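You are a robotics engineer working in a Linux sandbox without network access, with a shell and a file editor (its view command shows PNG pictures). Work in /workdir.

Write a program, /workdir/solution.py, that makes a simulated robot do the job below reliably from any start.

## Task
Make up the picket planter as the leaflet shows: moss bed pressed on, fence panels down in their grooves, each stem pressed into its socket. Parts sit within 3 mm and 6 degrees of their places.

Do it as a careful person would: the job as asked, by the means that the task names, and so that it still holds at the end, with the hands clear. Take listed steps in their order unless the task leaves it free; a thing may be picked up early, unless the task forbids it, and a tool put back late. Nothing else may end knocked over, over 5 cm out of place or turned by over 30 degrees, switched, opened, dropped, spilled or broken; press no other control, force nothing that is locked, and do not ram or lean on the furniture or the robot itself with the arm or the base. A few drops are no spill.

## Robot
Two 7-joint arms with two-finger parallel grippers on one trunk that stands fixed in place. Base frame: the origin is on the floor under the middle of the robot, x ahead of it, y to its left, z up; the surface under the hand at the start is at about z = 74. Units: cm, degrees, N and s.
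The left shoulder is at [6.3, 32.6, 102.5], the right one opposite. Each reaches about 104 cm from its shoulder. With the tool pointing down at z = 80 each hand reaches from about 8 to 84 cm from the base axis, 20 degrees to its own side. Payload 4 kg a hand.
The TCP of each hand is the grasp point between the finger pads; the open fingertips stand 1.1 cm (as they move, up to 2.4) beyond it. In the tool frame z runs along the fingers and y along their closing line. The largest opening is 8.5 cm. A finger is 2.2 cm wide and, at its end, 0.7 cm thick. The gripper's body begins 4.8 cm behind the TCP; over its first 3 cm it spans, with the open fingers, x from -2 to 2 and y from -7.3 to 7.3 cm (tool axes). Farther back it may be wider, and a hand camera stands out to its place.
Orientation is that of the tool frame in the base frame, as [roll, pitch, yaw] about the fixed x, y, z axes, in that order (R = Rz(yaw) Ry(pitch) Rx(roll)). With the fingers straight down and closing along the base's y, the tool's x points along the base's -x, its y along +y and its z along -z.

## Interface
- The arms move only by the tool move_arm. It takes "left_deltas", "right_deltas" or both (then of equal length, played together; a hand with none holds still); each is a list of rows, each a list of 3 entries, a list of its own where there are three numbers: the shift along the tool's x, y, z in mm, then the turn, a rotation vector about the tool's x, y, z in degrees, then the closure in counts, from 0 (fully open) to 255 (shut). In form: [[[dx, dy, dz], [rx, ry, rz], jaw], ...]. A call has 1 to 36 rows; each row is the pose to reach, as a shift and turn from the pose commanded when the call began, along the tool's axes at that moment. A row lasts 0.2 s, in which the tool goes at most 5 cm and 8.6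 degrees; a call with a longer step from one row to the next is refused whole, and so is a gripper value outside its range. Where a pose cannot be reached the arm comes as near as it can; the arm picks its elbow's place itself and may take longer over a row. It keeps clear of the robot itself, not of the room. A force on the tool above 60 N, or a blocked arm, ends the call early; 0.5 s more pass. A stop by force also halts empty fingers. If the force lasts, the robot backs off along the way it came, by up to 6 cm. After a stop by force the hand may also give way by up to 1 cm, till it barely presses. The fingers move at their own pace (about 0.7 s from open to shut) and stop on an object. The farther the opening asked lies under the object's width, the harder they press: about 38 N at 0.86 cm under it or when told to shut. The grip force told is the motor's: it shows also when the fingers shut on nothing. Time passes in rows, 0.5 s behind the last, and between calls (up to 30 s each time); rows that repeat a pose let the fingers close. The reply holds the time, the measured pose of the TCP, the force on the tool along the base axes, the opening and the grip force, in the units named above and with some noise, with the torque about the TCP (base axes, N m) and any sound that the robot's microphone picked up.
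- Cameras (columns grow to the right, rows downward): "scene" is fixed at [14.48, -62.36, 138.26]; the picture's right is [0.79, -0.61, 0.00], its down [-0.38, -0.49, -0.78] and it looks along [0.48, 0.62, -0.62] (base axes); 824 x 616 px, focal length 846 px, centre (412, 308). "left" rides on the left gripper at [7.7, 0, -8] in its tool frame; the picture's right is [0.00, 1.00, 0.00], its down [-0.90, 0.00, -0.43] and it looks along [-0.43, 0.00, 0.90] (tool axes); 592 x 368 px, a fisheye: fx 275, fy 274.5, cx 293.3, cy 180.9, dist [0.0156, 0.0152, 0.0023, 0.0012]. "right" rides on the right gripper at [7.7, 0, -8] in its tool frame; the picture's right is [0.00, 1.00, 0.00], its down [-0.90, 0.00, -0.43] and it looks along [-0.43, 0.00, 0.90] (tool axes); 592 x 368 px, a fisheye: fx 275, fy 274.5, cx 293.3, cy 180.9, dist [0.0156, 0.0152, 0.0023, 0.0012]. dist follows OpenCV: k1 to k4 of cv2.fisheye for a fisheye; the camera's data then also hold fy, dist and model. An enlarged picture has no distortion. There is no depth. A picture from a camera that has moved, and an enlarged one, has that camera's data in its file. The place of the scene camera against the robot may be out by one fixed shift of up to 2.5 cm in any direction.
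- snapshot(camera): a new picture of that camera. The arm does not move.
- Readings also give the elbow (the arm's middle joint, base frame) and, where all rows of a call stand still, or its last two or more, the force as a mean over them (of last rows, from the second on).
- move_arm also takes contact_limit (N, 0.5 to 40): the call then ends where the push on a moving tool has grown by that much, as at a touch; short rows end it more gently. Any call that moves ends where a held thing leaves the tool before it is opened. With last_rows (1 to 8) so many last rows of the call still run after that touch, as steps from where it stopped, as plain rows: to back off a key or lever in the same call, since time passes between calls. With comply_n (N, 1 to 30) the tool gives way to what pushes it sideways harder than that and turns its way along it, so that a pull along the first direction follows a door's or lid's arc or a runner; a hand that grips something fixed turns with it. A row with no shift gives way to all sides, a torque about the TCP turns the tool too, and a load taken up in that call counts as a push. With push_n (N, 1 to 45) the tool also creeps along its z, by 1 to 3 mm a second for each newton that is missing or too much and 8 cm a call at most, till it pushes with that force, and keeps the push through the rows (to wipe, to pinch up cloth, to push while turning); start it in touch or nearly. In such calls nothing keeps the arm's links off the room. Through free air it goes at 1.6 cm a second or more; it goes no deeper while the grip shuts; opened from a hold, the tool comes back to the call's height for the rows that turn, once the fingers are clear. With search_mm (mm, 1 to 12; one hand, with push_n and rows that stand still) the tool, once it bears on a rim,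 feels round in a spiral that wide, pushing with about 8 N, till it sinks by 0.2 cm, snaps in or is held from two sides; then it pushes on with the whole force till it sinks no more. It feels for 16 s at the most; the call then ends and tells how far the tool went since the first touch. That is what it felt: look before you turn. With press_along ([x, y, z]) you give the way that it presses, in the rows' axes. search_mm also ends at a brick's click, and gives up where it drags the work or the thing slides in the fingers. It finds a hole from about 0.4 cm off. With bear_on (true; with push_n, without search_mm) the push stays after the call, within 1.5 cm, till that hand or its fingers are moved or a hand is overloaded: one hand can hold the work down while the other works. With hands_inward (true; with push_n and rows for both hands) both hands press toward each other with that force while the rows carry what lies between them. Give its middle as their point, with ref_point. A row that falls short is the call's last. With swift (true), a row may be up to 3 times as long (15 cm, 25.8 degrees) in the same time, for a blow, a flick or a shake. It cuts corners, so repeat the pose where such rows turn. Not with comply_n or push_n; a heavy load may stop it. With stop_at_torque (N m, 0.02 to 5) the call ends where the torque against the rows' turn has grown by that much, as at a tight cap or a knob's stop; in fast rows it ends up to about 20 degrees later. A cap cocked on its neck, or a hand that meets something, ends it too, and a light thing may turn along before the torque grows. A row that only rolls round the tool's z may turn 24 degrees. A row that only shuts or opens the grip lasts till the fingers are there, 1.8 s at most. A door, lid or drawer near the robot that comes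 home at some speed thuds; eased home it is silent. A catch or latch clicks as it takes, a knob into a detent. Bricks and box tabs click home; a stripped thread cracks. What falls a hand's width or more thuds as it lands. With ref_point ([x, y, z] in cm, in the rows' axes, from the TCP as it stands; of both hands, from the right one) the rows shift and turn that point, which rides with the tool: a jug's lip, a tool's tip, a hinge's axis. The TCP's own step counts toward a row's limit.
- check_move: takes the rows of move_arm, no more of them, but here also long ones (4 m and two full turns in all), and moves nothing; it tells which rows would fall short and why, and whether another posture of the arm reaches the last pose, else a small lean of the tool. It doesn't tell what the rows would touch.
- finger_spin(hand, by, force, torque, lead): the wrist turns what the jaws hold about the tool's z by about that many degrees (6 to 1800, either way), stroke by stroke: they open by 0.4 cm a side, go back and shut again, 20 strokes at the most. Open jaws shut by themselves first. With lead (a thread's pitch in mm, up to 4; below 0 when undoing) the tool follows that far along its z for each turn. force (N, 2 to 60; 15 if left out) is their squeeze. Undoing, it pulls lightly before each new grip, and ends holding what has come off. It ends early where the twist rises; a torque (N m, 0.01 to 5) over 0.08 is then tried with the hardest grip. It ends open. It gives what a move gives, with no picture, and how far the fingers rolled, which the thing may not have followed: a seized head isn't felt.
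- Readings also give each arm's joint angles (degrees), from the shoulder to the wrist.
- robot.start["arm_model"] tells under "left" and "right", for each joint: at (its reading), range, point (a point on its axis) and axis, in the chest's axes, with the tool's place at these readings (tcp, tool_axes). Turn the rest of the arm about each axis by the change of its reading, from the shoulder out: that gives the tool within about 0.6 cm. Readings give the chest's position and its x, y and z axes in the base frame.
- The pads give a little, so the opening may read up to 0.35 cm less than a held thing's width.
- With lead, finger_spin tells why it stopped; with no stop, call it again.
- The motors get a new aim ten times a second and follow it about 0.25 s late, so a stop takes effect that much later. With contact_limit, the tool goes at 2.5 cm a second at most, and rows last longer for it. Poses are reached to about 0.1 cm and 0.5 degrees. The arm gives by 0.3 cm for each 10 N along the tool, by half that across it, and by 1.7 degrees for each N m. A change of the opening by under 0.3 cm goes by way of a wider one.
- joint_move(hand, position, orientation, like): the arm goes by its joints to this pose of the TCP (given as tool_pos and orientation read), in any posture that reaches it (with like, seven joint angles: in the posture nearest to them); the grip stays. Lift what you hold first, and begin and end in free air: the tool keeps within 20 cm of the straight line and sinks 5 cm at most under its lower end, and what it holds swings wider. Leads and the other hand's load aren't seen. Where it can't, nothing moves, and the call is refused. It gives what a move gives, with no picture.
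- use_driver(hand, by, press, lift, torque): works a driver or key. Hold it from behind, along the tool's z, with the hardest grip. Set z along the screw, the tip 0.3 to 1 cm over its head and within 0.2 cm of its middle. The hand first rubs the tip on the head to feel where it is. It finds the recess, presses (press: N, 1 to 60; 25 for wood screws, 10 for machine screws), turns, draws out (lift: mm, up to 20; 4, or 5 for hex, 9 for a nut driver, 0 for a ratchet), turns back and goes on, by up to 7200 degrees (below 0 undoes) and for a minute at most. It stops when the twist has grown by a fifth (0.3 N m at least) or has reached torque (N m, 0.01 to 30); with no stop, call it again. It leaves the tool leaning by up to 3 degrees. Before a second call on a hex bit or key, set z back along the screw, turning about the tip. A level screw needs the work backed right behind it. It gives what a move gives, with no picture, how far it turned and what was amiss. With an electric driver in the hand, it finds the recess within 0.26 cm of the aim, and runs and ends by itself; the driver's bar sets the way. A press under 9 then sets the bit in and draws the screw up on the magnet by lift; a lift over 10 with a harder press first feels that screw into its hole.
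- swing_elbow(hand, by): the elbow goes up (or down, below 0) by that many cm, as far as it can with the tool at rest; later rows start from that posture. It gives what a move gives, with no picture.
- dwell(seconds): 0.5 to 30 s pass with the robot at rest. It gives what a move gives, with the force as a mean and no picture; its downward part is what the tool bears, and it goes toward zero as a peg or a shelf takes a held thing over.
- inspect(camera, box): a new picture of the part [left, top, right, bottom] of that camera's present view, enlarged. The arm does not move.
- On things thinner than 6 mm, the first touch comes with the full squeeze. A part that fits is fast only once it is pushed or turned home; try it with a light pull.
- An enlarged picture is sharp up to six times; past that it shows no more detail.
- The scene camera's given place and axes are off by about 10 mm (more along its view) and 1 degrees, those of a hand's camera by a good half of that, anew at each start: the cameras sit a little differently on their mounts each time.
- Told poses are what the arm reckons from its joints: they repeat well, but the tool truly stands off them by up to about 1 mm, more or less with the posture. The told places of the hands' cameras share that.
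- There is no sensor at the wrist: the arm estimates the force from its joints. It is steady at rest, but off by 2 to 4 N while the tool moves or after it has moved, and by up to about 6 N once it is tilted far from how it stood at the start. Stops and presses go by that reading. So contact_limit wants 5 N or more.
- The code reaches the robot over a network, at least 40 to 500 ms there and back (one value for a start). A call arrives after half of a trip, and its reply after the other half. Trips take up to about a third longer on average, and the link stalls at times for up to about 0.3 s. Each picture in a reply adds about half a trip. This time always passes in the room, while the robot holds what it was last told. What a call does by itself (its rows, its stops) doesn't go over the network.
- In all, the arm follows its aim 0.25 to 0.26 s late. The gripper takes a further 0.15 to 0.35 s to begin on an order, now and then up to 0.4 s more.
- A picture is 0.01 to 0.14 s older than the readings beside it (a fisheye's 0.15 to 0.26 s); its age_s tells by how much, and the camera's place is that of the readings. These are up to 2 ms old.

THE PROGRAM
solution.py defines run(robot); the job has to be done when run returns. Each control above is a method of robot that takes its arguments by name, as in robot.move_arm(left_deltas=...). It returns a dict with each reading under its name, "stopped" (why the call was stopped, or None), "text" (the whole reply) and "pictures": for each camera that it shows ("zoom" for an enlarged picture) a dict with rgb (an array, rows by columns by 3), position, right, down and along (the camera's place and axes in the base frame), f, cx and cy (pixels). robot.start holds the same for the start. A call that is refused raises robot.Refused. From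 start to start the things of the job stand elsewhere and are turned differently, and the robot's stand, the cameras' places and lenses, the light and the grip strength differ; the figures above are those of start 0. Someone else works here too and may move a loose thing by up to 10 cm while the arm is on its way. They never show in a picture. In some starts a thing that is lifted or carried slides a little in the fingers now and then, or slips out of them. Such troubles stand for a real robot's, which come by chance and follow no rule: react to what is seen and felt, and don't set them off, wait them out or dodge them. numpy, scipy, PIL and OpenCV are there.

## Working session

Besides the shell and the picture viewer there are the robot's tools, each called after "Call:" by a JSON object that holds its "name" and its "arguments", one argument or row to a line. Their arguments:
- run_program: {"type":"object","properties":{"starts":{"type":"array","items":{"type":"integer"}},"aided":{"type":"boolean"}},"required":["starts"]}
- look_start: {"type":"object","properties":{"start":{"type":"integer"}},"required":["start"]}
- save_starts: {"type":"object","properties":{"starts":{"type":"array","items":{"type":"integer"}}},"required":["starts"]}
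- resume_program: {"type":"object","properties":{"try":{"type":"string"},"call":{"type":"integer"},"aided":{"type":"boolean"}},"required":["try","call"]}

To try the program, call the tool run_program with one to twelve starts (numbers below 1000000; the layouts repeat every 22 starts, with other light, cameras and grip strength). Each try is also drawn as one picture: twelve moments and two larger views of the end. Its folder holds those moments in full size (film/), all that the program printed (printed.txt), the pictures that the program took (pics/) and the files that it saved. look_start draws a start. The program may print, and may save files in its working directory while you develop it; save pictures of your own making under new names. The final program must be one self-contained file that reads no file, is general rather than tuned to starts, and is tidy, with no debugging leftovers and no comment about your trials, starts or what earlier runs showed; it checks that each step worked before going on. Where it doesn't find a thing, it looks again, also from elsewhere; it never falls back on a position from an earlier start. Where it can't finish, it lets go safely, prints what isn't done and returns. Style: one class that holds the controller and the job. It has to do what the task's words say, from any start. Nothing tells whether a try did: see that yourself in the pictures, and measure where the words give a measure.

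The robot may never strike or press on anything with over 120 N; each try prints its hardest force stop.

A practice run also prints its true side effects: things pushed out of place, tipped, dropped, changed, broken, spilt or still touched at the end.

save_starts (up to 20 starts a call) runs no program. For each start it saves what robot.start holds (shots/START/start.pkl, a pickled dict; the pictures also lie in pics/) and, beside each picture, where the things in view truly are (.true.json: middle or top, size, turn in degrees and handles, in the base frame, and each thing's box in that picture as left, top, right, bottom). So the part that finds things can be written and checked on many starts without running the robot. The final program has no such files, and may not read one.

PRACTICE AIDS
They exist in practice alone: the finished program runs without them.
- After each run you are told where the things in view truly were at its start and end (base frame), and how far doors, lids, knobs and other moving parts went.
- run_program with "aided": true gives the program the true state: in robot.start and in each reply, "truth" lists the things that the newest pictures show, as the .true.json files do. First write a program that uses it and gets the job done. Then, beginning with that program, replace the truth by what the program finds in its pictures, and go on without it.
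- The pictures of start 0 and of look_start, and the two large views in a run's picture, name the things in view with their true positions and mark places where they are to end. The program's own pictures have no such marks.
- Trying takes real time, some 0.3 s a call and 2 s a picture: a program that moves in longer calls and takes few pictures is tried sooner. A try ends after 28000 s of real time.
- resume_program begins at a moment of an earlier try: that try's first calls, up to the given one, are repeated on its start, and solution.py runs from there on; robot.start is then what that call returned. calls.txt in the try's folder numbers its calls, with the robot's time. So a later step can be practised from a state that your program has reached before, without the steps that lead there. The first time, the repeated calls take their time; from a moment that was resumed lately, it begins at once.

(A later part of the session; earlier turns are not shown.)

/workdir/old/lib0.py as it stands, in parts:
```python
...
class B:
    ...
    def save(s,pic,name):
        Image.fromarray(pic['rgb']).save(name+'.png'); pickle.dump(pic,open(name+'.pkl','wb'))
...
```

View /workdir/runs/023_start97/film.png

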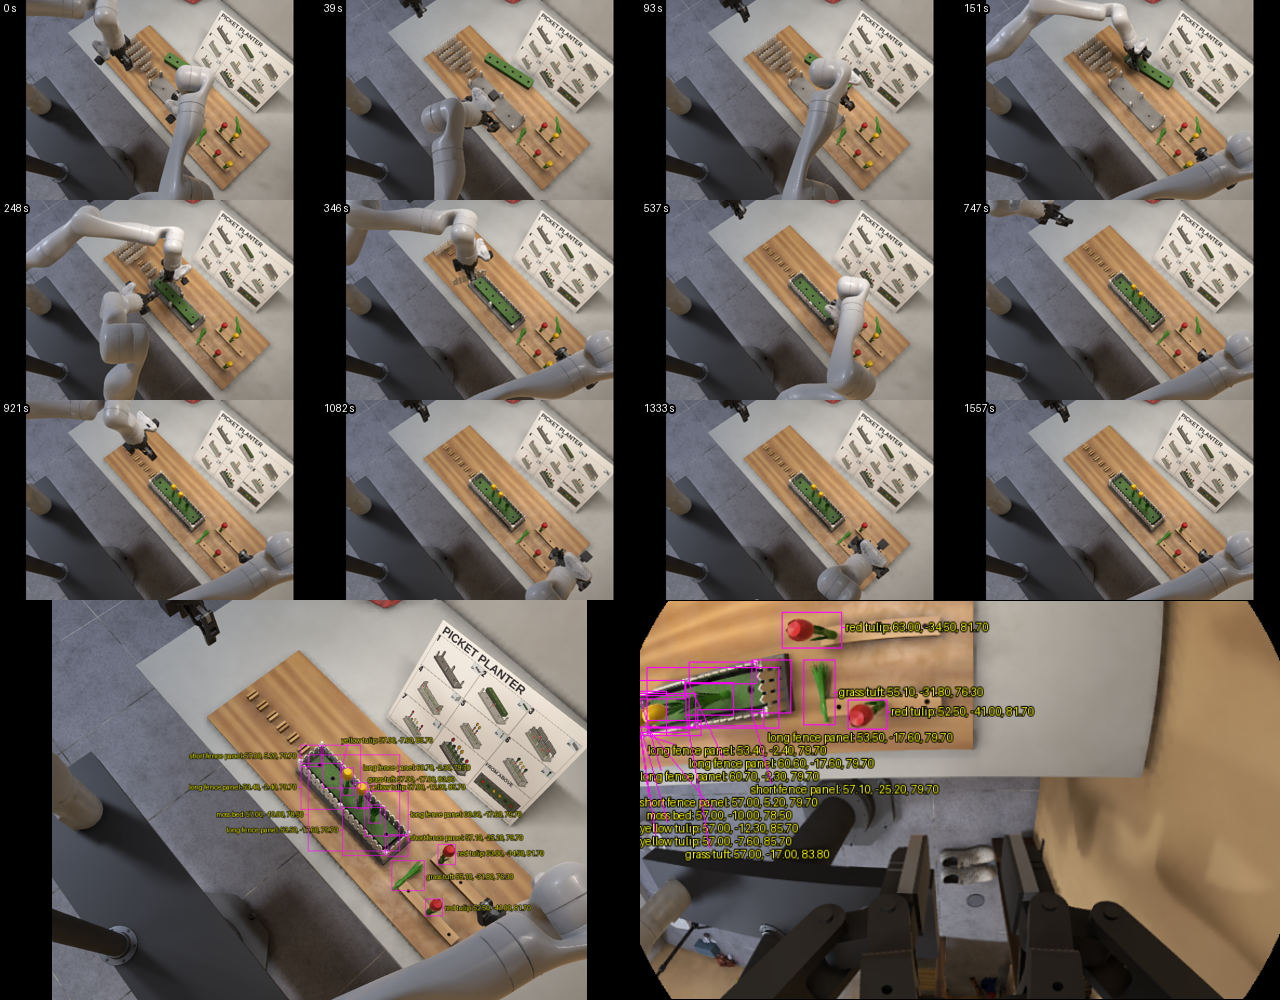

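```bash
cd /workdir; sed -n 1,480p src/job.py
```

```text
# ---------------------------------------------------------------- the job

BACK = 7.0
LIFT = 3.5
HOVER = 6.9
CLEAR = 1.5
TRIES = 6
MOST_STEPS = 30
SURVEY = [(-2, 12, 15), (-4, 12, 40), (-4, 36, 40), (-2, 36, 15), (-2, 24, 22)]
SIGHT_LINES = np.array([(cos(up) * cos(way), cos(up) * sin(way), sin(up))
                        for up in (30, 43, 56, 69) for way in range(0, 360, 15)])
FRAMINGS = np.array([turn(z=roll) @ turn(y=aside) @ turn(x=-14) @ inv(CAMERA)
                     for roll in range(0, 360, 45) for aside in (-28, 0, 28)])


class PlanterJob:
    """Controls both arms and does the job. A step that does not work out raises RuntimeError and is tried anew."""

    def __init__(self, robot):
        self.robot, self.readings = robot, robot.start
        chest = frame(robot.start["chest position"], np.array(robot.start["chest axes"]).T)
        self.shoulder = {hand: carry(chest, (6, 33 * side, 0)) for hand, side in SIDE.items()}
        self.fisheye = {hand: as_view(robot.start["pictures"][hand]) for hand in SIDE}
        self.mount = dict.fromkeys(SIDE, CAMERA)
        self.tint = dict.fromkeys(SIDE)
        self.opening = dict.fromkeys(SIDE, WIDE)
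        self.held = dict.fromkeys(SIDE)
        self.heard, self.checked = "", False
        self.setbacks, self.chance = 0, np.random.default_rng(0)
        self.base = self.board = self.leaflet = None
        self.ground = [block((15, 130), about(100), (0, TABLE + 29))]
        self.fixtures = []
        self.things = []

    # ------------------------------------------------------------ what is where

    def tool(self, hand):
        axes = Rotation.from_euler("xyz", self.readings[hand + "_orientation"], degrees=True).as_matrix()
        return frame(self.readings[hand + "_tool_pos"], axes)

    def width(self, hand):
        return self.readings[hand + "_gripper_width"]

    def load(self, hand):
        """Blocks of the hand and of what it holds, in the tool's frame."""
        thing = self.held[hand]
        return np.array([*gripper(self.width(hand)), *(thing.in_hand @ thing.model.blocks if thing else ())])

    def arm(self, hand, parked=False, empty=False):
        """Blocks of a whole arm, as it stands or as it would when parked."""
        tool, elbow = self.tool(hand), np.array(self.readings[hand + "_elbow"])
        if parked:
            tool = self.parking(hand)
            elbow = postures(hand, self.shoulder[hand], tool[None])[2][0]
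        load = gripper(self.width(hand)) if empty else self.load(hand)
        return np.array([*tool @ load, limb(elbow, wrist_of(tool)), limb(self.shoulder[hand], elbow)])

    def standing(self, but=None):
        """Blocks of the things that are not in a hand."""
        return [solid for thing in self.things if thing is not but and thing.in_hand is None and not thing.lost
                for solid in thing.pose @ thing.model.blocks]

    def obstacles(self, hand, but=None, other_parked=False):
        other_arm = grown(self.arm(OTHER[hand], other_parked), 1.5)
        return np.array([*self.ground, *self.fixtures, *self.standing(but), *other_arm])

    def placed(self, kind=None):
        return [thing for thing in self.things if thing.seat is not None and kind in (None, thing.kind)]

    def anchors(self):
        """What the planter's pose is seen by."""
        return [self.base, *self.placed(BED)]

    def loose(self, kind=None):
        return [thing for thing in self.things[1:]
                if thing.seat is None and not thing.lost and kind in (None, thing.kind)]

    def open_seats(self, kind):
        return [seat for seat in SEATS[kind] if all(apart(seat, thing.seat)[0] > 1 for thing in self.placed(kind))]

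    def missing(self, kind):
        return len(self.open_seats(kind)) - len(self.loose(kind))

    def seat_under(self, thing):
        """The open seat in which the thing already is, or None."""
        seat = min((seat @ way for seat in self.open_seats(thing.kind) for way in thing.model.turns),
                   key=lambda seat: np.dot(apart(self.base.pose @ seat, thing.pose), (1, 0.1)))
        return seat if misplacement(thing.pose, self.base.pose @ seat, thing.model) < 0.6 else None

    def sunk(self, thing, poses):
        """How deep the thing would reach into the ground or the planter in each of the poses, beyond a graze."""
        planter = [solid for other in self.anchors() if other is not thing for solid in other.pose @ other.model.blocks]
        return -gaps(poses[:, None] @ thing.model.core, np.array([*self.ground, *planter]), -0.3) - 0.3

    def put_base(self, pose):
        self.base.pose = pose
        for thing in self.placed():
            thing.pose = pose @ thing.seat

    @staticmethod
    def lose(thing, how):
        thing.lost, thing.seat = True, None
        raise RuntimeError(f"the {thing.kind} {how}")

    def whim(self, count=None):
        """Chance amounts to add to merits, so that a step that failed is tried in another way."""
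        return 4 * min(self.setbacks, 3) * self.chance.standard_normal(count)

    # ------------------------------------------------------------ moving

    def take_readings(self, reply):
        self.readings = reply
        self.heard += " ".join(line for line in reply["text"].splitlines() if line.startswith("heard"))
        for hand, thing in self.held.items():
            if thing:
                thing.pose = self.tool(hand) @ thing.in_hand
                if self.width(hand) < min(0.45 * thing.width, 0.3):
                    self.held[hand], thing.in_hand = None, None
                    self.lose(thing, "slipped out of the fingers")

    def command(self, hand, steps, **options):
        jaw = 255 if self.opening[hand] == SHUT else int(np.clip((8.55 - self.opening[hand]) / 0.0335, 0, 255))
        rows = [[(10 * step[:3, 3]).tolist(), turn_of(step).tolist(), jaw] for step in steps]
        self.take_readings(self.robot.move_arm(**{hand + "_deltas": rows}, **options))

    def move(self, hand, *stops, step=4.0, **options):
        """Go in straight lines through the poses and come to rest. False where the arm was stopped or fell short."""
        while len(stops):
            path = between([self.tool(hand), *stops], step)
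            path, stops = path[:21], path[21:]
            self.command(hand, inv(self.tool(hand)) @ [*path, *[path[-1]] * 3], **options)
            distance, angle = apart(path[-1], self.tool(hand))
            if self.readings["stopped"] or distance > 1.5 or angle > 5:
                return False
        return True

    def set_fingers(self, hand, opening):
        self.opening[hand] = opening
        self.command(hand, [np.eye(4)] * 4)

    def swing(self, hand, goal):
        """Go by the joints into the elbow-up posture that the ways are planned for."""
        like = postures(hand, self.shoulder[hand], goal[None])[0][0]
        orientation = Rotation.from_matrix(goal[:3, :3]).as_euler("xyz", degrees=True)
        self.take_readings(self.robot.joint_move(hand=hand, position=goal[:3, 3].tolist(),
                                                 orientation=orientation.tolist(), like=like.tolist()))
        self.command(hand, [np.eye(4)] * 2)

    def room_for(self, hand, poses, load, obstacles):
        """For each tool pose: the joint angles, their margin to the limits and the gap round the load and forearm."""
        angles, margin, elbows = postures(hand, self.shoulder[hand], poses)
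        forearms = np.array(list(map(limb, elbows, wrist_of(poses))))
        return angles, margin, gaps(np.concatenate([poses[:, None] @ load, forearms[:, None]], 1), obstacles)

    def way_to(self, hand, goal):
        """The stops of the shortest free way to a tool pose, or None. It may be narrow only right over its ends."""
        load, obstacles, ends = self.load(hand), self.obstacles(hand), [self.tool(hand), goal]
        stops = [shift(z=rise) @ end for rise in (0, 2, 5, 12, 22) for end in ends]
        stops += [end @ shift(z=-8) for end in ends]
        lifts = len(stops)
        stops += [shift(*12 * unit((self.shoulder[hand] - end[:3, 3])[:2]), rise) @ end
                  for rise in (4, 14) for end in ends]
        stops += [towards(end[:3, 3] + rise * Z, -Z, end[:3, 0] - 0.1 * end[:3, 2])
                  for rise in (10, 20) for end in ends]
        stops += [shift(48, SIDE[hand] * y, 108) @ turn(z=yaw) @ DOWN for y in (0, 35) for yaw in range(-120, 121, 60)]
        _, margins, room = self.room_for(hand, np.array(stops), load, obstacles)

        @cache
        def passable(a, b):
            path = np.array([stops[a], *between([stops[a], stops[b]], 2)])
            angles, margin, gap = self.room_for(hand, path, load, obstacles)
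            straight = a < 2 and b < lifts and b % 2 == a
            return (gap.min() > (min(CLEAR, 0.6 * room[a], room[a]) - 0.05 if straight else CLEAR)
                    and margin.min() > min(4, margins[0] - 2) and abs(np.diff(angles, axis=0)).max() < 200)

        cost = np.array([[6 + np.dot(apart(a, b), (1, 0.2)) for a in stops] for b in stops])
        cost[:, 2:][:, (room[2:] < CLEAR) | (margins[2:] < 4)] = np.inf
        while True:
            previous, chain = dijkstra(cost, indices=0, return_predecessors=True)[1], [1]
            if previous[1] < 0:
                return None
            while chain[0]:
                chain.insert(0, previous[chain[0]])
            barred = next((edge for edge in zip(chain, chain[1:]) if not passable(*sorted(edge))), None)
            if not barred:
                return [stops[k] for k in chain[1:]]
            cost[barred] = np.inf

    def route(self, hand, *goals, ask_room=True):
        """Go to the first of the tool poses to which there is a free way and give its number.

        The other arm makes room if need be.
        """
        for number, goal in enumerate(goals):
            stops = self.way_to(hand, goal)
            if stops:
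                if not self.move(hand, *stops):
                    raise RuntimeError(f"the {hand} hand did not get through")
                return number
        if not ask_room or self.held[OTHER[hand]]:
            raise RuntimeError(f"the {hand} hand has no free way")
        self.route(OTHER[hand], self.parking(OTHER[hand], aside=True), self.parking(OTHER[hand]), ask_room=False)
        return self.route(hand, *goals, ask_room=False)

    def parking(self, hand, aside=False):
        x, y = (38, 57) if aside else (50, 42)
        return shift(x, (self.base.pose[1, 3] if self.base else 0) + y * SIDE[hand], 110) @ DOWN

    def park(self, hand):
        if apart(self.tool(hand), self.parking(hand))[0] > 2:
            self.route(hand, self.parking(hand))

    # ------------------------------------------------------------ looking

    def look(self, hand, points=None):
        """A picture from the hand's camera, enlarged round the points if there are any."""
        tool = self.tool(hand)
        if points is None:
            picture = self.robot.snapshot(camera=hand)["pictures"][hand]
            self.tint[hand] = tint_of(picture["rgb"].astype(float))
        else:
            size = np.array(self.fisheye[hand].rgb.shape[1::-1])
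            uv = pixels(self.fisheye[hand], carry(inv(tool @ self.mount[hand]), points)).clip(0, size)
            middle, half = (uv.min(0) + uv.max(0)) / 2, np.maximum(np.ptp(uv, axis=0) / 2 + 12, 45)
            window = np.r_[(middle - half).clip(0, size - 40), (middle + half).clip(40, size)]
            picture = self.robot.inspect(camera=hand, box=[int(v) for v in window])["pictures"]["zoom"]
        lens = inv(tool @ CAMERA) @ towards(picture["position"], picture["along"], picture["right"])
        return as_view(picture, hand=hand, lens=lens, camera=tool @ self.mount[hand] @ lens, tint=self.tint[hand],
                       fingers=tool @ gripper(self.width(hand))[:7])

    def aim_camera(self, hand, points, sides, but=None, keep_out=()):
        """Bring the camera to where it sees the points freely, from near one of the given sides."""
        middle, distance = points.mean(0), max(22, 1.2 * norm(np.ptp(points, axis=0)))
        screens = np.array([*self.fixtures, *self.standing(but), *self.arm(OTHER[hand], empty=True)])
        poses, merit = [], []
        for line, farther in product(SIGHT_LINES, (0, 7)):
            eye = middle + (distance + farther) * line
            hidden, backdrop = (screened(points, end, screens).mean() for end in (eye, 2 * middle - eye))
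            worth = 40 * (np.array(sides) @ line).max() - 50 * hidden - 10 * backdrop - farther / 2
            poses += list(towards(eye, -line, Z) @ FRAMINGS)
            merit += [worth + self.whim()] * len(FRAMINGS)
        poses = np.array(poses)
        margin, wrists = postures(hand, self.shoulder[hand], poses)[1], wrist_of(poses)
        merit = (merit + np.minimum(margin, 25) / 2 - norm(wrists - wrist_of(self.parking(hand)), axis=1) / 5
                 - norm(turn_of(inv(self.tool(hand)) @ poses), axis=1) / 25)
        order = np.array([k for k in np.argsort(-merit) if margin[k] > 10][:500], int)
        room = self.room_for(hand, poses[order], self.load(hand), np.array([*self.obstacles(hand), *keep_out]))[2]
        order = order[room > 2]
        unlike = np.sort(np.unique(np.round(wrists[order] / 12), axis=0, return_index=True)[1])
        self.route(hand, *poses[order[unlike[:10]]])

    def covers(self, view, thing):
        """The blocks that may hide the thing in a view, in the camera's frame."""
        hands = [solid for hand in SIDE for solid in self.tool(hand) @ gripper(self.width(hand)) if hand != view.hand]
        others = [solid for other in self.things if other is not thing and not other.lost
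                  for solid in other.pose @ other.model.blocks]
        return inv(view.camera) @ np.array([*view.fingers, *hands, *others])

    def calibrate(self, hand):
        """Find how the camera sits on the hand from where it sees the finger pads."""
        sights = []
        for opening in (SHUT, WIDE):
            self.set_fingers(hand, opening)
            self.set_fingers(hand, opening)
            view = self.look(hand, carry(self.tool(hand), PADS[opening].points))
            sights.append((view, PADS[opening], lambda p, lens=view.lens: inv(CAMERA @ nudge(p) @ lens),
                           None, np.zeros((0, 4, 4))))
        for start in sorted(product(np.linspace(-1, 1, 6), np.linspace(-0.8, 0.8, 5), (-1, 0, 1)), key=norm):
            found, _ = fit(sights, [*start, 0, 0, 0], [0.3, 0.3, 0.5, 0.1, 0.1, 0.1], (0.4, 0.3, 0.2))
            found, shares = fit(sights, found, [0.3] * 6, (0.2, 0.1, 0.06))
            if shares.mean() > 0.92:
                self.mount[hand] = CAMERA @ nudge(found)
                return True
        return False

    def fit_thing(self, thing, views, guesses, spread):
        """Fit the thing's pose to the views, from each of the guesses: the best pose and how well each view agrees.

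        The base is fitted together with the bed on it.
        """
        middle, results = middle_of(thing), []
        seen = [(view, part.model, inv(thing.pose) @ part.pose, self.covers(view, part))
                for view, part in product(views, self.anchors() if thing is self.base else [thing])]

        def placing(view, pose):
            return lambda p: inv(view.camera) @ nudge_about(middle, p) @ pose

        for pose, first in product(guesses, ((0.4, 0.25), (1.2, 0.7, 0.4, 0.25))):
            for rough in (True, False):
                sights = [(view, model.rough if rough else model.body, placing(view, pose @ offset),
                           rough and model.cue, covers) for view, model, offset, covers in seen]
                found, shares = fit(sights, np.zeros(6), spread, first if rough else (0.25, 0.15, 0.08))
                pose = nudge_about(middle, found) @ pose
            results.append((pose, np.nan_to_num(shares).reshape(len(views), -1).mean(1)))
        poses, shares = map(np.array, zip(*results))
        moved = norm((poses @ inv(thing.pose) @ np.r_[middle, 1])[:, :3] - middle, axis=1)
        best = np.argmax(shares.mean(1) - 0.05 * moved - 0.2 * self.sunk(thing, poses) + 0.04 * poses[:, 2, 2])
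        return poses[best], shares[best]

    def locate(self, thing):
        """Look at a thing from several sides and renew its pose. False where it is not made out."""
        middle, points = middle_of(thing), corners(thing.pose @ thing.model.blocks)
        hand = min(SIDE, key=lambda hand: norm(self.shoulder[hand] - middle))
        across = np.r_[np.linalg.eigh(np.cov(points[:, :2].T))[1][:, 0], 0]
        along = np.cross(Z, across)
        sides, normal = [across, -across], Z
        if thing.kind in PANELS:
            normal = thing.pose[:3, 1] * np.sign(thing.pose[2, 1])
            sides = [unit(across * np.sign(across @ normal) + 1.5 * way * along) for way in (-1, 0, 1)]
        self.park(OTHER[hand])
        views = []
        for side in sorted(sides, key=lambda side: side @ (middle - self.tool(hand)[:3, 3])):
            self.aim_camera(hand, points, [cos(55) * side + sin(55) * Z], thing)
            views.append(self.look(hand, corners(grown(thing.pose @ thing.model.blocks, 1.5))))
        guesses = [shift(*slide * along) @ thing.pose for slide in (0, -1.4, 1.4)]
        if thing.pose[2, 2] < 0.7:
            angles = np.add.outer(range(0, 360, 90 if thing.kind == SHORT else 180), (0, -14, 14)).ravel()
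            guesses = [nudge_about(middle, (0, 0, 0, *angle * normal)) @ pose for pose in guesses for angle in angles]
        free = not (thing.kind in (BASE, BED) and is_level(thing))
        spread = [1, 1, 0.5, 4, 4, 6] if free else [1, 1, 0.02, 0.002, 0.002, 6]
        if thing.lost:
            scatter = (0.7, 0.7, free, 7 * free, 7 * free, 4)
            guesses += [nudge_about(middle, self.chance.normal(0, scatter)) @ pose for pose in (guesses * 6)[:18]]
        pose, shares = self.fit_thing(thing, views, guesses, spread)
        if thing.kind in PANELS:
            twins = pose, pose @ UPENDED
            votes = [sum(self.fit_thing(thing, [view], [twin], spread)[1][0] for view in views) + twin[2, 2] / 8
                     for twin in twins]
            pose, shares = self.fit_thing(thing, views, [twins[np.argmax(votes)]], spread)
        seen = np.sort(shares)[-2:].mean() > 0.47 and self.sunk(thing, pose[None])[0] < 0.6
        if seen:
            thing.pose = pose
        return seen

    def find_base(self):
        stances = [shift(z=TABLE + BOARD) @ turn(z=yaw) for yaw in range(-90, 90, 5)]
        for x, y in ((42, 20), (32, 26), (52, 23)):
            views = []
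            for hand, side in SIDE.items():
                self.swing(hand, shift(x, side * y, 112) @ turn(y=-28) @ DOWN)
                views.append(self.look(hand))
            score, pose = scan(plan_layers(views, (52, 0), (40, 45), 0.6), KIT[BASE].paint, stances)
            if score > 0.3:
                self.base = new_thing(BASE, pose)
                return
        raise RuntimeError("the planter base was not found")

    def survey(self, offset=(0, 0)):
        """Wide pictures from all over the work."""
        views, over = [], shift(*self.base.pose[:2, 3] + offset, TABLE + 36)
        for hand, side in SIDE.items():
            self.set_fingers(hand, WIDE)
            for x, y, tilt in SURVEY:
                with suppress(self.robot.Refused):
                    self.swing(hand, shift(x, side * y) @ over @ turn(y=-tilt) @ DOWN)
                    views.append(self.look(hand))
            self.swing(hand, self.parking(hand))
        return views

    def find_room(self, views):
        """Find the base, the board and the leaflet; the arms stay over the table."""
        centre, level = self.base.pose[:2, 3], shift(z=TABLE + BOARD)
        plans = plan_layers(views, centre, (40, 70), 0.5)
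        self.base.pose = scan(plans, KIT[BASE].paint, [level @ turn(z=yaw) for yaw in range(-90, 90, 2)])[1]
        self.things = [self.base]
        wood = {"wood": filling([corners(block(about(16), about(44), (-0.1, 0)))], 0.4)}
        self.board = scan(plans, wood, [shift(*-self.base.pose[:2, 3]) @ self.base.pose])[1]
        self.ground = [block((0, 150), about(150), (0, TABLE)), self.board @ BOARD_TOP]
        self.leaflet = find_leaflet(views, self.base.pose)
        self.fixtures = [self.leaflet @ block((-0.5, 5), about(21.7), (0, 31))]
        self.fixtures += [shift(*self.board[:2, 3]) @ block(about(80), (70 * side, 90 * side), (0, 200))
                          for side in (-1, 1)]

    def find_parts(self, views):
        """Find the parts that are not known yet, the surest of each kind first; what is found hides nothing else."""
        for kind in (BED, RED, YELLOW, TUFT, LONG, SHORT):
            model = KIT[kind]
            for _ in range(self.missing(kind)):
                hidden = [self.leaflet @ PAGE, self.base.pose @ FOOTPRINT, *grown(np.array(self.standing()), 0.2)]
                plans = plan_layers(views, self.board[:2, 3] + (3, 0), (30, 62), 0.4, hidden)
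                on_board = (abs(carry(inv(self.board), plans.grid)[..., :2]) < (13, 42.5)).all(-1)
                for rest in model.rests:
                    upright = rest[2, 2] > 0.7
                    yaws = range(0, 360, 10) if not upright else [0] if model.turns is ANY_TURN else range(0, 180, 5)
                    levels = [TABLE + BOARD] if upright else [TABLE + BOARD, TABLE]
                    poses = [shift(z=z) @ turn(z=yaw) @ rest for z in levels for yaw in yaws]
                    score, pose = scan(plans, model.paint, poses, on_board if "pale" in model.paint else 1)
                    if score > (0.15 if kind in PANELS else 0.27):
                        self.things.append(new_thing(kind, pose))
                        break

    def backing_for(self, thing, views):
        """How the views back poses of the thing. Other things of its colours don't count, nor does the pale table."""
        alike = [solid for other in self.things if other is not thing and not other.lost
                 and other.model.paint.keys() & thing.model.paint.keys() for solid in other.pose @ other.model.blocks]
        masks = [uncovered(view, [self.leaflet @ PAGE, *alike]) for view in views]
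        if "pale" in thing.model.paint:
            board = grown(self.board @ BOARD_TOP[None], -0.5)
            masks = [mask * silhouette(view, board) for view, mask in zip(views, masks)]
        return backing(views, masks, thing.model)

    def search(self, thing, views):
        """The pose, in any attitude and round its last place, in which the views show most of a lost part."""
        backed, middle, count = self.backing_for(thing, views), middle_of(thing), 20000
        points = np.array([(*corner, 1) for corner in corners(thing.model.blocks)]).T

        def merits(poses):
            tipped = norm(poses[:, 2, :2], axis=1) * (thing.kind == BED)
            return backed(poses) - 0.2 * self.sunk(thing, poses) - 0.1 * tipped

        tumbles = nudges(self.chance.normal(0, (6, 6, 0, 40, 40, 40), (count, 6)))
        seeds = shift(*middle) @ tumbles @ shift(*-middle) @ thing.pose
        seeds[:, 2, 3] += TABLE + self.chance.exponential(3, count) - (seeds[:, 2] @ points).min(1)
        seeds = np.concatenate([seeds, self.base.pose @ np.array(self.open_seats(thing.kind))])
        pose, merit = evolve(merits, seeds, (0.8, 0.8, 0.8, 8, 8, 8), self.chance)
        if pose[2, 2] < 0 and thing.model.turns is HALF_TURNS:
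            pose = pose @ nudge_about(carry(inv(thing.pose), middle), (0, 0, 0, 0, 180, 0))
        on_board = towards((*pose[:2, 3], TABLE + BOARD), Z, pose[:3, 0])
        if thing.kind == BED and np.dot(apart(pose, on_board), (1, 0.1)) < 1.2:
            pose = on_board
        return [pose] if merit > 0.05 else []

    def follow_base(self, views):
        """Find the base anew, with the bed if that is on, in case it was moved."""
        parts = [(self.backing_for(thing, views), inv(self.base.pose) @ thing.pose) for thing in self.anchors()]
        spread = np.array([1, 1, 0, 0, 0, 2])
        seeds = self.base.pose @ nudges(np.linspace(0, 6, 3000)[:, None] * self.chance.normal(0, spread, (3000, 6)))
        pose, _ = evolve(lambda poses: sum(merits(poses @ seat) for merits, seat in parts),
                         seeds, spread / 2, self.chance)
        moved = apart(pose, self.base.pose)[0] > 1.5
        self.fix_base(pose if moved else self.base.pose, needed=moved)

    def fix_base(self, guess, needed=True):
        self.put_base(shift(z=TABLE + BOARD - guess[2, 3]) @ guess)
        if not self.locate(self.base) and needed:
            raise RuntimeError("the planter base could not be made out")
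        self.put_base(self.base.pose)

    def find_again(self, views):
        """Search for the parts that are lost or not seen where they were. One lost over a seat may now be in it."""
        for thing in self.loose():
            thing.lost = self.backing_for(thing, views)(thing.pose[None])[0] < 0
        for thing in self.things:
            if thing.lost and self.missing(thing.kind):
                last, seats = thing.pose, self.base.pose @ np.array(self.open_seats(thing.kind))
                below = [seat for seat in seats if norm((seat - last)[:2, 3]) < 4]
                for thing.pose in [*self.search(thing, views), *below, last]:
                    thing.lost = not self.locate(thing)
                    if not thing.lost:
                        break
        self.find_parts(views)

    def find_holders(self, views):
        """The rack lies under the panels; a holder spans two tulips and its dark empty hole."""
        plans = plan_layers(views, self.board[:2, 3], (20, 48), 0.2)
        dark = cv2.dilate(plans.layer("dark", TABLE + BOARD + 1.6), np.ones((5, 5)))
        tulips = [thing.pose[:3, 3] for thing in self.things if thing.kind in TULIPS]
        for a, b in product(tulips, repeat=2):
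            holes = [dark.flat[norm(plans.grid[..., :2] - end[:2], axis=-1).argmin()] for end in (2 * a - b, 2 * b - a)]
            if 1 < norm(a - b) < 8 and holes[0] >= holes[1]:
                self.fixtures.append(towards(a, Z, a - b) @ block(about(8.6), about(1.3), (-0.2, 1.4)))
        self.fixtures += [thing.pose @ block(about(1.9), about(1.15), (0, 1.6))
                          for thing in self.things if thing.kind in PANELS]

    # ------------------------------------------------------------ planning

    def rate(self, hand, thing, grip, poses, rise=LIFT, slack=0.0):
        """How well the hand can take or leave the thing in each of the poses with that grip; -inf where it can't.

        With slack it may graze what stands about by that much.
        """
        tools, blocks = poses @ grip.tool, gripper(grip.opening)
        obstacles = self.obstacles(hand, thing, other_parked=True)
        obstacles[len(self.ground):] = grown(obstacles[len(self.ground):], -slack)
        stations = np.stack([tools, tools @ shift(z=-BACK / 2), tools @ shift(z=-BACK), shift(z=rise / 2) @ tools,
                             shift(z=rise) @ tools], 1)
        margin = postures(hand, self.shoulder[hand], stations.reshape(-1, 4, 4))[1].reshape(-1, 5).min(1)
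        able, merit = margin > 8, np.full(len(poses), -np.inf)
        able[able] = gaps(tools[able, None] @ np.array([*blocks[:4], *gripper(grip.width)[:2]]), obstacles, 0.1) > 0.03
        if able.any():
```

```bash
cd /workdir; sed -n 480,930p src/job.py
```

```text
        if able.any():
            room = self.room_for(hand, stations[able].reshape(-1, 4, 4), blocks[4:], obstacles)[2].reshape(-1, 5).min(1)
            merit[able] = np.where(room > 0.35, np.minimum(margin[able], 25) + 8 * np.minimum(room, 1.5), -np.inf)
        return merit

    def seats_for(self, thing):
        """The poses on the base in which the thing may go next: where no loose part lies, and on the far side first."""
        seats = np.array(self.open_seats(thing.kind))
        strays = [solid for other in self.loose() if other is not thing for solid in other.pose @ other.model.blocks]
        room = gaps(self.base.pose @ seats[:, None] @ thing.model.blocks, np.array([*self.fixtures, *strays]), 0.3)
        seats = seats[room == room.max()]
        return np.concatenate([seat @ thing.model.turns for seat in seats if seat[0, 3] == seats[0, 0, 3]])

    def rate_seats(self, hand, thing, grip, poses):
        """How well the thing, gripped in each of the poses, goes to each of its seats. Tulips keep their heading."""
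        goals = self.base.pose @ self.seats_for(thing)
        turning = norm(turn_of((inv(poses)[:, None] @ goals).reshape(-1, 4, 4)), axis=1).reshape(len(poses), -1)
        merit = self.rate(hand, thing, grip, goals, HOVER) if grip.firm else -np.inf
        return merit - turning / (1 if thing.kind in TULIPS else 30)

    def clear_spots(self, thing, rests):
        """Poses in which the thing, in one of the attitudes, would be on the board and clear of all else."""
        spots = np.array([self.board @ shift(x, y) @ turn(z=yaw) @ rest for rest in rests
                          for x in range(-12, 13, 4) for y in range(-36, 37, 8) for yaw in range(0, 360, 30)])
        blocks = spots[:, None] @ thing.model.blocks
        inside = abs(corners(inv(self.board @ BOARD_TOP) @ blocks)[:, :2]).reshape(len(spots), -1).max(1) < 0.97
        return spots[inside][gaps(blocks[inside], np.array([*self.fixtures, *self.standing(thing)])) > 2]

    def rate_spots(self, thing):
        """Poses in which the thing would lie clear on the board, and how well it gets from each to a seat."""
        spots = self.clear_spots(thing, thing.model.rests[-1:])
        setters = [SimpleNamespace(merit=self.rate_seats(hand, thing, grip, thing.pose[None]).max() - grip.cost,
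                                   hand=hand, grip=grip)
                   for hand, grip in product(SIDE, thing.model.grips)]
        onward = np.full(len(spots), -np.inf)
        for way, half in product(best_of(setters, 40) if len(spots) else (), HALF_TURNS):
            if (spots[0] @ half @ way.grip.tool)[2, 2] < -0.3:
                onward = np.maximum(onward, self.rate(way.hand, thing, way.grip, spots @ half) + way.merit)
        onward -= norm(spots[:, :3, 3] - thing.pose[:3, 3], axis=1) / 8
        able = onward > -np.inf
        return np.concatenate([spots[able] @ half for half in HALF_TURNS]), np.tile(onward[able], 2)

    def plan(self, thing, slack):
        """The best ways to take the thing so that it can go to a seat, or else so that it can be gripped anew."""
        leans = (0, -9, 9) if thing.kind == BED else (0,)
        takes = np.concatenate([thing.model.turns @ nudge_about(2 * Z, (0, 0, 0, 0, lean, 0)) for lean in leans])
        direct, takers = [], []
        for hand, grip in product(SIDE, thing.model.grips):
            take = self.rate(hand, thing, grip, thing.pose @ takes, slack=slack)
            take += self.whim() - grip.cost - 100 * abs(takes[:, 2, 0])
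            if take.max() > -np.inf:
                merit = take + self.rate_seats(hand, thing, grip, thing.pose @ takes).max(1)
                direct.append(SimpleNamespace(merit=merit.max(), hand=hand, grip=grip, take=takes[merit.argmax()]))
                takers.append(SimpleNamespace(merit=take.max(), hand=hand, grip=grip, take=takes[take.argmax()]))
        if best_of(direct) or not takers:
            return best_of(direct, 4)
        takers = best_of(takers, 16)
        if thing.kind in PANELS:
            for way in takers:
                way.merit += max((second.merit for second in second_grips(thing.model, way.grip)), default=-np.inf)
        else:
            spots, onward = self.rate_spots(thing)
            for way in takers:
                way.merit += np.max(self.rate(way.hand, thing, way.grip, spots) + onward) if len(spots) else -np.inf
        return best_of(takers, 4)

    # ------------------------------------------------------------ handling

    def approach(self, thing, way):
        """Bring the open hand in front of the thing. False where there is no free way."""
        self.set_fingers(way.hand, way.grip.opening)
        stops = self.way_to(way.hand, thing.pose @ way.take @ way.grip.tool @ shift(z=-BACK))
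        return bool(stops) and self.move(way.hand, *stops)

    def grasp(self, thing, way):
        """Grip the thing after a last look at it. If the other hand holds it, that one lets go."""
        hand, grip, take = way.hand, way.grip, way.take
        givers = [other for other in SIDE if self.held[other]]
        views = [self.look(each, corners(grown(thing.pose @ thing.model.blocks, 1))) for each in (hand, *givers)]
        spread = [0.3, 0.3, 0.3, 4, 4, 4] if givers else [0.5, 0.5, 0.001, 0.002, 0.002, 2]
        guesses = [shift(x, y) @ thing.pose for x, y in product((0, -0.5, 0.5), repeat=2)]
        pose, shares = self.fit_thing(thing, views, guesses, spread)
        if shares.max() < 0.35 or apart(pose, thing.pose)[0] > 1.3 + len(givers):
            self.lose(thing, "is not where it was seen")
        thing.pose, tool = pose, pose @ take @ grip.tool
        if self.move(hand, tool @ shift(z=-5), tool @ shift(z=-0.8), step=0.5, contact_limit=10):
            self.move(hand, tool, step=0.2, contact_limit=8)
        if apart(self.tool(hand), tool)[0] > 0.5:
            self.withdraw(hand)
            self.lose(thing, "was not reached by the fingers")
        if grip.feel:
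            self.move(hand, tool @ shift(z=grip.feel), step=0.08, contact_limit=6)
            self.move(hand, self.tool(hand) @ shift(z=fingertip(grip.opening) - fingertip(grip.width)))
        self.set_fingers(hand, SHUT)
        least = 0.6 * grip.width if grip.firm else min(0.6 * grip.width, 0.35)
        most = 1.4 * grip.width if grip.firm else grip.opening - 0.2
        if not least < self.width(hand) < most:
            self.set_fingers(hand, grip.opening)
            self.withdraw(hand)
            self.lose(thing, "was missed by the fingers")
        for giver in givers:
            self.release(giver)
        self.held[hand], thing.grip, thing.width, thing.lost = thing, grip, self.width(hand), False
        thing.in_hand = inv(self.tool(hand)) @ pose @ take
        thing.in_hand[1, 3] = inv(grip.tool)[1, 3]
        thing.pose = self.tool(hand) @ thing.in_hand

    def pick(self, thing, way):
        """Grip the thing and lift it, unless it has fallen into a seat and is fast there."""
        self.grasp(thing, way)
        seat = self.seat_under(thing)
        if seat is not None and self.is_fast(way.hand, self.base.pose @ seat):
            self.leave_seated(way.hand, seat)
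        elif not self.move(way.hand, shift(z=LIFT) @ self.tool(way.hand), step=1):
            raise RuntimeError(f"the {thing.kind} did not come up")

    def shove(self, thing):
        """Push a panel along by its end, till it is clear of the one it leans on. False where there is no room."""
        stroke = np.array([shift(-x) for x in np.linspace(0, 6, 4)])
        ways, others = [], np.array(self.standing(thing))
        for hand, grip, take in product(SIDE, thing.model.shoves, HALF_TURNS):
            poses = thing.pose @ take @ stroke
            if gaps(poses[None] @ thing.model.blocks, others)[0] > -0.4:
                merit = self.rate(hand, thing, grip, poses, slack=0.15).min() + self.whim()
                ways.append(SimpleNamespace(merit=merit, hand=hand, grip=grip, take=take))
        for way in best_of(ways, 4):
            self.park(OTHER[way.hand])
            if self.approach(thing, way):
                start, end = thing.pose @ way.take @ stroke[[0, -1]] @ way.grip.tool
                if self.move(way.hand, start, step=0.5, contact_limit=10):
                    self.move(way.hand, end, step=0.3, contact_limit=10)
                    thing.pose = thing.pose @ way.take @ shift(-max(0, apart(start, self.tool(way.hand))[0] - 1))
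                    self.move(way.hand, thing.pose @ way.grip.tool)
                self.withdraw(way.hand)
                return True
        return False

    def bring(self, hand, pose, rise=0.0):
        """The tool pose that has the held thing in the given pose, or above it."""
        return shift(z=rise) @ pose @ inv(self.held[hand].in_hand)

    def withdraw(self, hand):
        self.move(hand, self.tool(hand) @ shift(z=-BACK), step=1.5, contact_limit=20)

    def release(self, hand):
        thing, self.held[hand] = self.held[hand], None
        thing.in_hand = None
        self.set_fingers(hand, thing.grip.opening)
        self.withdraw(hand)

    def leave_seated(self, hand, seat):
        thing = self.held[hand]
        thing.seat, thing.pose = seat, self.base.pose @ seat
        self.release(hand)

    def put_down(self, hand, spots):
        """Lower the held thing onto the first of the spots that can be reached, and let go."""
        spot = spots[self.route(hand, *(self.bring(hand, spot, 4) for spot in spots))]
        if self.move(hand, self.bring(hand, spot, 1), contact_limit=8):
            self.move(hand, self.bring(hand, spot, 0.05), step=0.2, contact_limit=6)
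        self.release(hand)

    def lay_down(self, hand):
        """Put the held thing on the board, such that it can be taken anew in a better grip."""
        thing = self.held[hand]
        spots, onward = self.rate_spots(thing)
        self.put_down(hand, spots[ranking(self.rate(hand, thing, thing.grip, spots) + onward)] if len(spots) else ())

    def set_aside(self, hand):
        """Put the held thing on the board just as it hangs in the fingers; it is then to be looked for."""
        thing = self.held[hand]
        attitude = frame(axes=thing.pose[:3, :3])
        spots = self.clear_spots(thing, [shift(z=-corners(attitude @ thing.model.blocks)[:, 2].min()) @ attitude])
        self.put_down(hand, sorted(spots, key=lambda spot: np.dot(apart(spot, thing.pose), (1, 0.1)))[:40])
        thing.lost = True

    def pass_on(self, hand):
        """Hold the thing up for the other hand, which takes it in a grip that is good for setting it."""
        thing, taker = self.held[hand], OTHER[hand]
        spots = shift(48, 0, 104) @ nudges(self.chance.normal(0, (0, 6, 0, 110, 110, 110), (500, 6)))

        def ease(which, grip, poses):
            own_side = SIDE[which] * (wrist_of(poses @ grip.tool) - poses[:, :3, 3])[:, 1]
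            return self.rate(which, thing, grip, poses) + np.minimum(own_side, 20)

        holding, ways = ease(hand, thing.grip, spots), second_grips(thing.model, thing.grip)
        for way in ways:
            merit = holding + ease(taker, way.grip, spots @ way.take)
            way.hand, way.spot = taker, spots[merit.argmax()]
            way.merit += merit.max() + self.rate_seats(taker, thing, way.grip, thing.pose[None]).max() + self.whim()
        for way in best_of(ways, 4):
            self.park(taker)
            self.route(hand, self.bring(hand, way.spot))
            if self.approach(thing, way):
                self.grasp(thing, way)
                self.withdraw(hand)
                return
        raise RuntimeError(f"the {thing.kind} could not be handed over")

    def measure(self, hand, seat, leeway):
        """Look at the held thing and the planter with both cameras.

        Renews how the thing sits in the hand and where the planter stands; gives the seat's pose.
        """
        thing, tool, goal = self.held[hand], self.tool(hand), self.base.pose @ seat
        points = np.vstack([corners(thing.pose @ thing.model.blocks), corners(grown(goal @ thing.model.blocks[:1], 4))])
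        views = [self.look(hand, points), self.look(OTHER[hand], points)]

        def sight(view, body):
            def place(p):
                camera = view.camera if view.hand == hand else nudge_about(goal[:3, 3], p[12:]) @ view.camera
                if body is thing:
                    return inv(camera) @ tool @ nudge(p[:6]) @ thing.in_hand
                return inv(camera) @ nudge_about(goal[:3, 3], p[6:12]) @ body.pose
            return view, body.model.body, place, None, self.covers(view, body)

        part = [sight(view, thing) for view in views]
        planter = [sight(view, body) for view in views for body in self.anchors()]
        loose, arms = thing.model.play, np.array([0.15, 0.15, 0.1, 0.02, 0.02, 0.4, 0.1, 0.1, 0.1, 0.2, 0.2, 0.2])
        found, _ = fit(planter, np.zeros(18), [*loose, *arms], (0.4, 0.25, 0.12))
        merits = backing(views, [uncovered(view, tool @ gripper(self.width(hand))[:7]) for view in views], thing.model)

        def best_from(starts):
            fits = [fit(part, [*start, *found[6:]], [*loose, *arms / 100], (0.6, 0.35, 0.2, 0.1)) for start in starts]
            backed = merits(tool @ nudges(np.array([values[:6] for values, _ in fits])) @ thing.in_hand)
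            agreed = [np.nansum(shares) - 0.03 * norm(values[:6] / loose) for values, shares in fits]
            return fits[np.argmax(agreed + (1 + self.setbacks) * backed)][0]

        starts = [np.zeros(6)]
        if leeway:
            swings = nudges(np.outer(np.arange(-70, 71, 2), (0, 0, 0, 0, 1, 0)))
            slid, _ = evolve(lambda slides: merits(tool @ slides @ thing.in_hand),
                             swings, np.array(loose) / 2, self.chance)
            starts = [(x, 0, z, 0, tilt, 0) for x, z, tilt in product((0, -1.2, 1.2), (0, -0.7, 0.7), (0, -10, 10))]
            starts.append(six_of(slid))
        found = best_from(starts)
        if leeway and thing.kind in PANELS:
            held = nudge(found[:6]) @ thing.in_hand
            found = best_from([six_of(held @ shift(way * PICKET_PITCH) @ inv(thing.in_hand)) for way in (0, -1, 1)])
        found, shares = fit(part + planter, found, [*loose, *arms / 2], (0.25, 0.15, 0.1, 0.06))
        if not (np.nanmin(shares[:2], initial=1) > 0.3 and shares[1] > 0.3 and np.nanmean(shares[2:]) > 0.3):
            raise RuntimeError(f"the {thing.kind} could not be made out in the hand")
        thing.in_hand = nudge(found[:6]) @ thing.in_hand
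        thing.pose, thing.grip = tool @ thing.in_hand, thing.grip._replace(tool=inv(thing.in_hand))
        self.put_base(nudge_about(goal[:3, 3], found[6:12] * (1, 1, 1, 0, 0, 1)) @ self.base.pose)
        if norm(found[3:6]) > 20:
            raise RuntimeError(f"the {thing.kind} has turned in the fingers")
        return self.base.pose @ seat

    def watch(self, hand, goal):
        """Bring the other hand to where it sees the held thing over its seat and is out of the way."""
        thing, tool = self.held[hand], self.bring(hand, goal)
        sides = [cos(35) * side * tool[:3, 1] + sin(35) * Z for side in (-1, 1)]
        swept = np.concatenate([tool @ shift(z=-back) @ gripper(thing.grip.opening) for back in (0, BACK)])
        points = thing.model.body.points
        points = points[points[:, 2] < PANEL_HEIGHT + 0.1]
        points = carry(thing.pose, points[::len(points) // 60])
        self.aim_camera(OTHER[hand], points, sides, keep_out=grown(swept[6:], 1.5))

    def line_up(self, hand, seat):
        """Bring the held thing's foot just over its seat; gives the seat's pose."""
        thing, model = self.held[hand], self.held[hand].model
        for attempt in range(3):
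            before, goal = thing.pose, self.measure(hand, seat, attempt == 0)
            miss = max(misplacement(thing.pose, shift(z=HOVER) @ goal, model), apart(before, thing.pose)[1] / 8)
            self.move(hand, self.bring(hand, goal, HOVER))
            if miss < 0.4:
                break
        for _ in range(5):
            self.move(hand, self.bring(hand, goal, model.entry), step=0.5, contact_limit=8)
            if misplacement(thing.pose, shift(z=thing.pose[2, 3] - goal[2, 3]) @ goal, model) < 0.07:
                break
        return goal

    def insert(self, hand, seat, goal):
        """Put the lined-up thing in. A panel is seen to run in both grooves; the other parts are heard to snap."""
        thing, model = self.held[hand], self.held[hand].model
        self.heard = ""
        if not model.snaps:
            self.move(hand, self.bring(hand, goal, model.entry - 1.6), step=0.15, contact_limit=6)
            goal = self.measure(hand, seat, False)
            if misplacement(thing.pose, shift(z=model.entry - 1.6) @ goal, model) > 0.5:
                return False
        for force in (13, 22) if model.snaps else (6, 10):
            self.press(hand, goal, force)
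            if "snap" in self.heard if model.snaps else thing.pose[2, 3] < goal[2, 3] + 0.2:
                return True
        return False

    def seat(self, hand, seats):
        """Put the held thing into one of the seats and let go of it."""
        thing = self.held[hand]
        seat = seats[self.route(hand, *(self.bring(hand, goal, HOVER) for goal in self.base.pose @ seats))]
        self.watch(hand, self.base.pose @ seat)
        for _ in range(2):
            goal = self.line_up(hand, seat)
            if self.insert(hand, seat, goal) or self.is_fast(hand, goal):
                self.leave_seated(hand, seat)
                return
        raise RuntimeError(f"the {thing.kind} did not go home")

    def is_fast(self, hand, goal):
        """Draw the held thing back up with a light pull; True where it is in its seat and holds against that."""
        thing = self.held[hand]
        above = shift(z=goal[2, 3] + HOVER - thing.pose[2, 3]) @ self.tool(hand)
        if self.move(hand, above, step=0.2, contact_limit=7):
            return False
        if misplacement(thing.pose, goal, thing.model) < 0.5:
            return True
        self.move(hand, above, step=0.2, contact_limit=20)
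        return False

    def press(self, hand, goal, force):
        """Push the held thing down to its seat, till it resists by that force, and ease off."""
        model, idle = self.held[hand].model, self.readings[hand + "_contact_force"][2]
        rise = min(0.6, self.held[hand].pose[2, 3] - goal[2, 3])
        if self.move(hand, self.bring(hand, goal, rise), step=0.25, contact_limit=force):
            beyond = 0.05 * force if model.snaps else 0.1
            self.move(hand, self.bring(hand, goal, -beyond), step=0.07, contact_limit=force)
        surplus = self.readings[hand + "_contact_force"][2] - idle - 3
        if surplus > 0:
            self.move(hand, shift(z=0.03 * surplus) @ self.tool(hand))

    # ------------------------------------------------------------ the steps

    def prepare(self):
        for hand in SIDE:
            self.swing(hand, self.parking(hand))
        self.find_base()
        for hand in SIDE:
            self.swing(hand, self.parking(hand))
            if not self.calibrate(hand):
                raise RuntimeError(f"the {hand} camera could not be calibrated")
        views = self.survey()
        self.find_room(views)
        self.find_parts(views)
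        self.find_holders(views)
        self.fix_base(self.base.pose)

    def fetch(self, kind):
        """Pick up a loose part of that kind: first one that has fallen, else the nearest to the planter.

        A panel that can't be gripped is pushed clear instead. False where nothing can be done.
        """
        loose = sorted(self.loose(kind),
                       key=lambda thing: 30 * is_level(thing) + apart(thing.pose, self.base.pose)[0] + self.whim())
        for slack, thing in product((0, 0.25, 0.5), loose):
            if not (slack or is_level(thing) or self.locate(thing)):
                self.lose(thing, "is not where it was seen")
            for way in self.plan(thing, slack):
                self.park(OTHER[way.hand])
                if self.approach(thing, way):
                    self.pick(thing, way)
                    return True
        return any(self.shove(thing) for thing in loose if kind in PANELS and not is_level(thing))

    def deliver(self, hand):
        """Set the held part or, where its grip will not do for that, see to a better one."""
        thing = self.held[hand]
        seats = self.seats_for(thing)[ranking(self.rate_seats(hand, thing, thing.grip, thing.pose[None])[0])]
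        if len(seats):
            self.seat(hand, seats)
        elif thing.kind in PANELS:
            self.pass_on(hand)
        else:
            self.lay_down(hand)

    def inspect_planter(self):
        """Look at both halves of the planter and see that panels and stems are in their seats."""
        for hand, side in SIDE.items():
            self.park(OTHER[hand])
            parts = [thing for thing in self.placed() if thing.kind != BED and side * thing.seat[1, 3] > 0]
            points = np.vstack([corners(thing.pose @ thing.model.blocks) for thing in parts])
            views = []
            for way in (-1, 1):
                self.aim_camera(hand, points, [unit(np.array([way, 0.6 * side, 0.8]))])
                views.append(self.look(hand, points))
            for thing in parts:
                pose, shares = self.fit_thing(thing, views, [thing.pose], [0.3, 0.3, 0.3, 2, 2, 2])
                if shares.max() < 0.35 or apart(pose, thing.pose)[0] > 1:
                    self.lose(thing, "is not in its seat")
        self.checked = True

    def advance(self):
        """Add a part, in the leaflet's order, or at last inspect the planter.

        Where a part stays out of reach, the others of its stage go first; they may be what hems it in.
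        """
        kinds = [kind for kind in SEATS if self.open_seats(kind)]
        if not kinds:
            self.inspect_planter()
        elif not any(self.held.values()):
            due = [kind for kind in kinds if STAGE[kind] == STAGE[kinds[0]]] if self.setbacks > 1 else kinds[:1]
            if not any(self.fetch(kind) for kind in due):
                raise RuntimeError(f"no {kinds[0]} can be taken")
        for hand in [hand for hand in SIDE if self.held[hand]]:
            self.deliver(hand)

    def retreat(self, hand):
        """Park the hand in the planned posture; where no way is found, it goes up as far as the other arm allows."""
        try:
            self.park(hand)
        except RuntimeError:
            rises = np.linspace(0, max(0, TABLE + 28 - self.tool(hand)[2, 3]), 12)
            stops = np.array([shift(z=rise) @ self.tool(hand) for rise in rises])
            free = self.room_for(hand, stops[1:], self.load(hand), self.arm(OTHER[hand]))[2] > CLEAR
            self.move(hand, stops[np.argmin([*free, False])], contact_limit=20)
        self.swing(hand, self.parking(hand))

    def clear_work(self, let_go):
        for hand in SIDE:
            self.retreat(hand)
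        for hand in SIDE:
            if let_go and self.held[hand]:
                self.set_aside(hand)
                self.retreat(hand)

    def recover(self):
        """Clear the work and, unless a part stays in hand, look for everything anew and from other places."""
        self.clear_work(let_go=self.setbacks == TRIES // 2)
        if self.board is not None and not any(self.held.values()):
            views = self.survey((3 * cos(130 * self.setbacks), 5 * sin(130 * self.setbacks)))
            self.find_again(views)
            self.follow_base(views)

    def persist(self, step, *arguments):
        """Try a step till it works out; False if it never does."""
        for self.setbacks in range(TRIES):
            try:
                if self.setbacks:
                    self.recover()
                step(*arguments)
                return True
            except (RuntimeError, ValueError, self.robot.Refused) as trouble:
                print(f"Setback: {trouble}.")
        return False

    def run(self):
        going = self.persist(self.prepare)
        for _ in range(MOST_STEPS):
            going = going and not self.checked and self.persist(self.advance)
        self.persist(self.clear_work, True)
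        missing = [f"{len(self.open_seats(kind))} x {kind}" for kind in SEATS if self.open_seats(kind)]
        print("The planter is made up." if self.checked else "Not done: " + ", ".join(missing or ["the last check"]))


def run(robot):
    PlanterJob(robot).run()
```

```bash
cd /workdir; python3 -c "
from PIL import Image
import glob
fs=sorted(glob.glob('runs/023_start97/film/*.png'))
ims=[Image.open(f) for f in fs]
print(ims[0].size)
W,H=ims[0].size
sel=[0,1,6,7,8,9,10,11]
out=Image.new('RGB',(4*400,2*400))
for i,k in enumerate(sel):
    c=ims[k].crop((int(W*0.55),int(H*0.5),int(W*0.55)+240,int(H*0.5)+240)).resize((400,400),Image.LANCZOS)
    out.paste(c,(i%4*400,i//4*400))
out.save('v/a.png')
"
```

```text
(640, 400)
```

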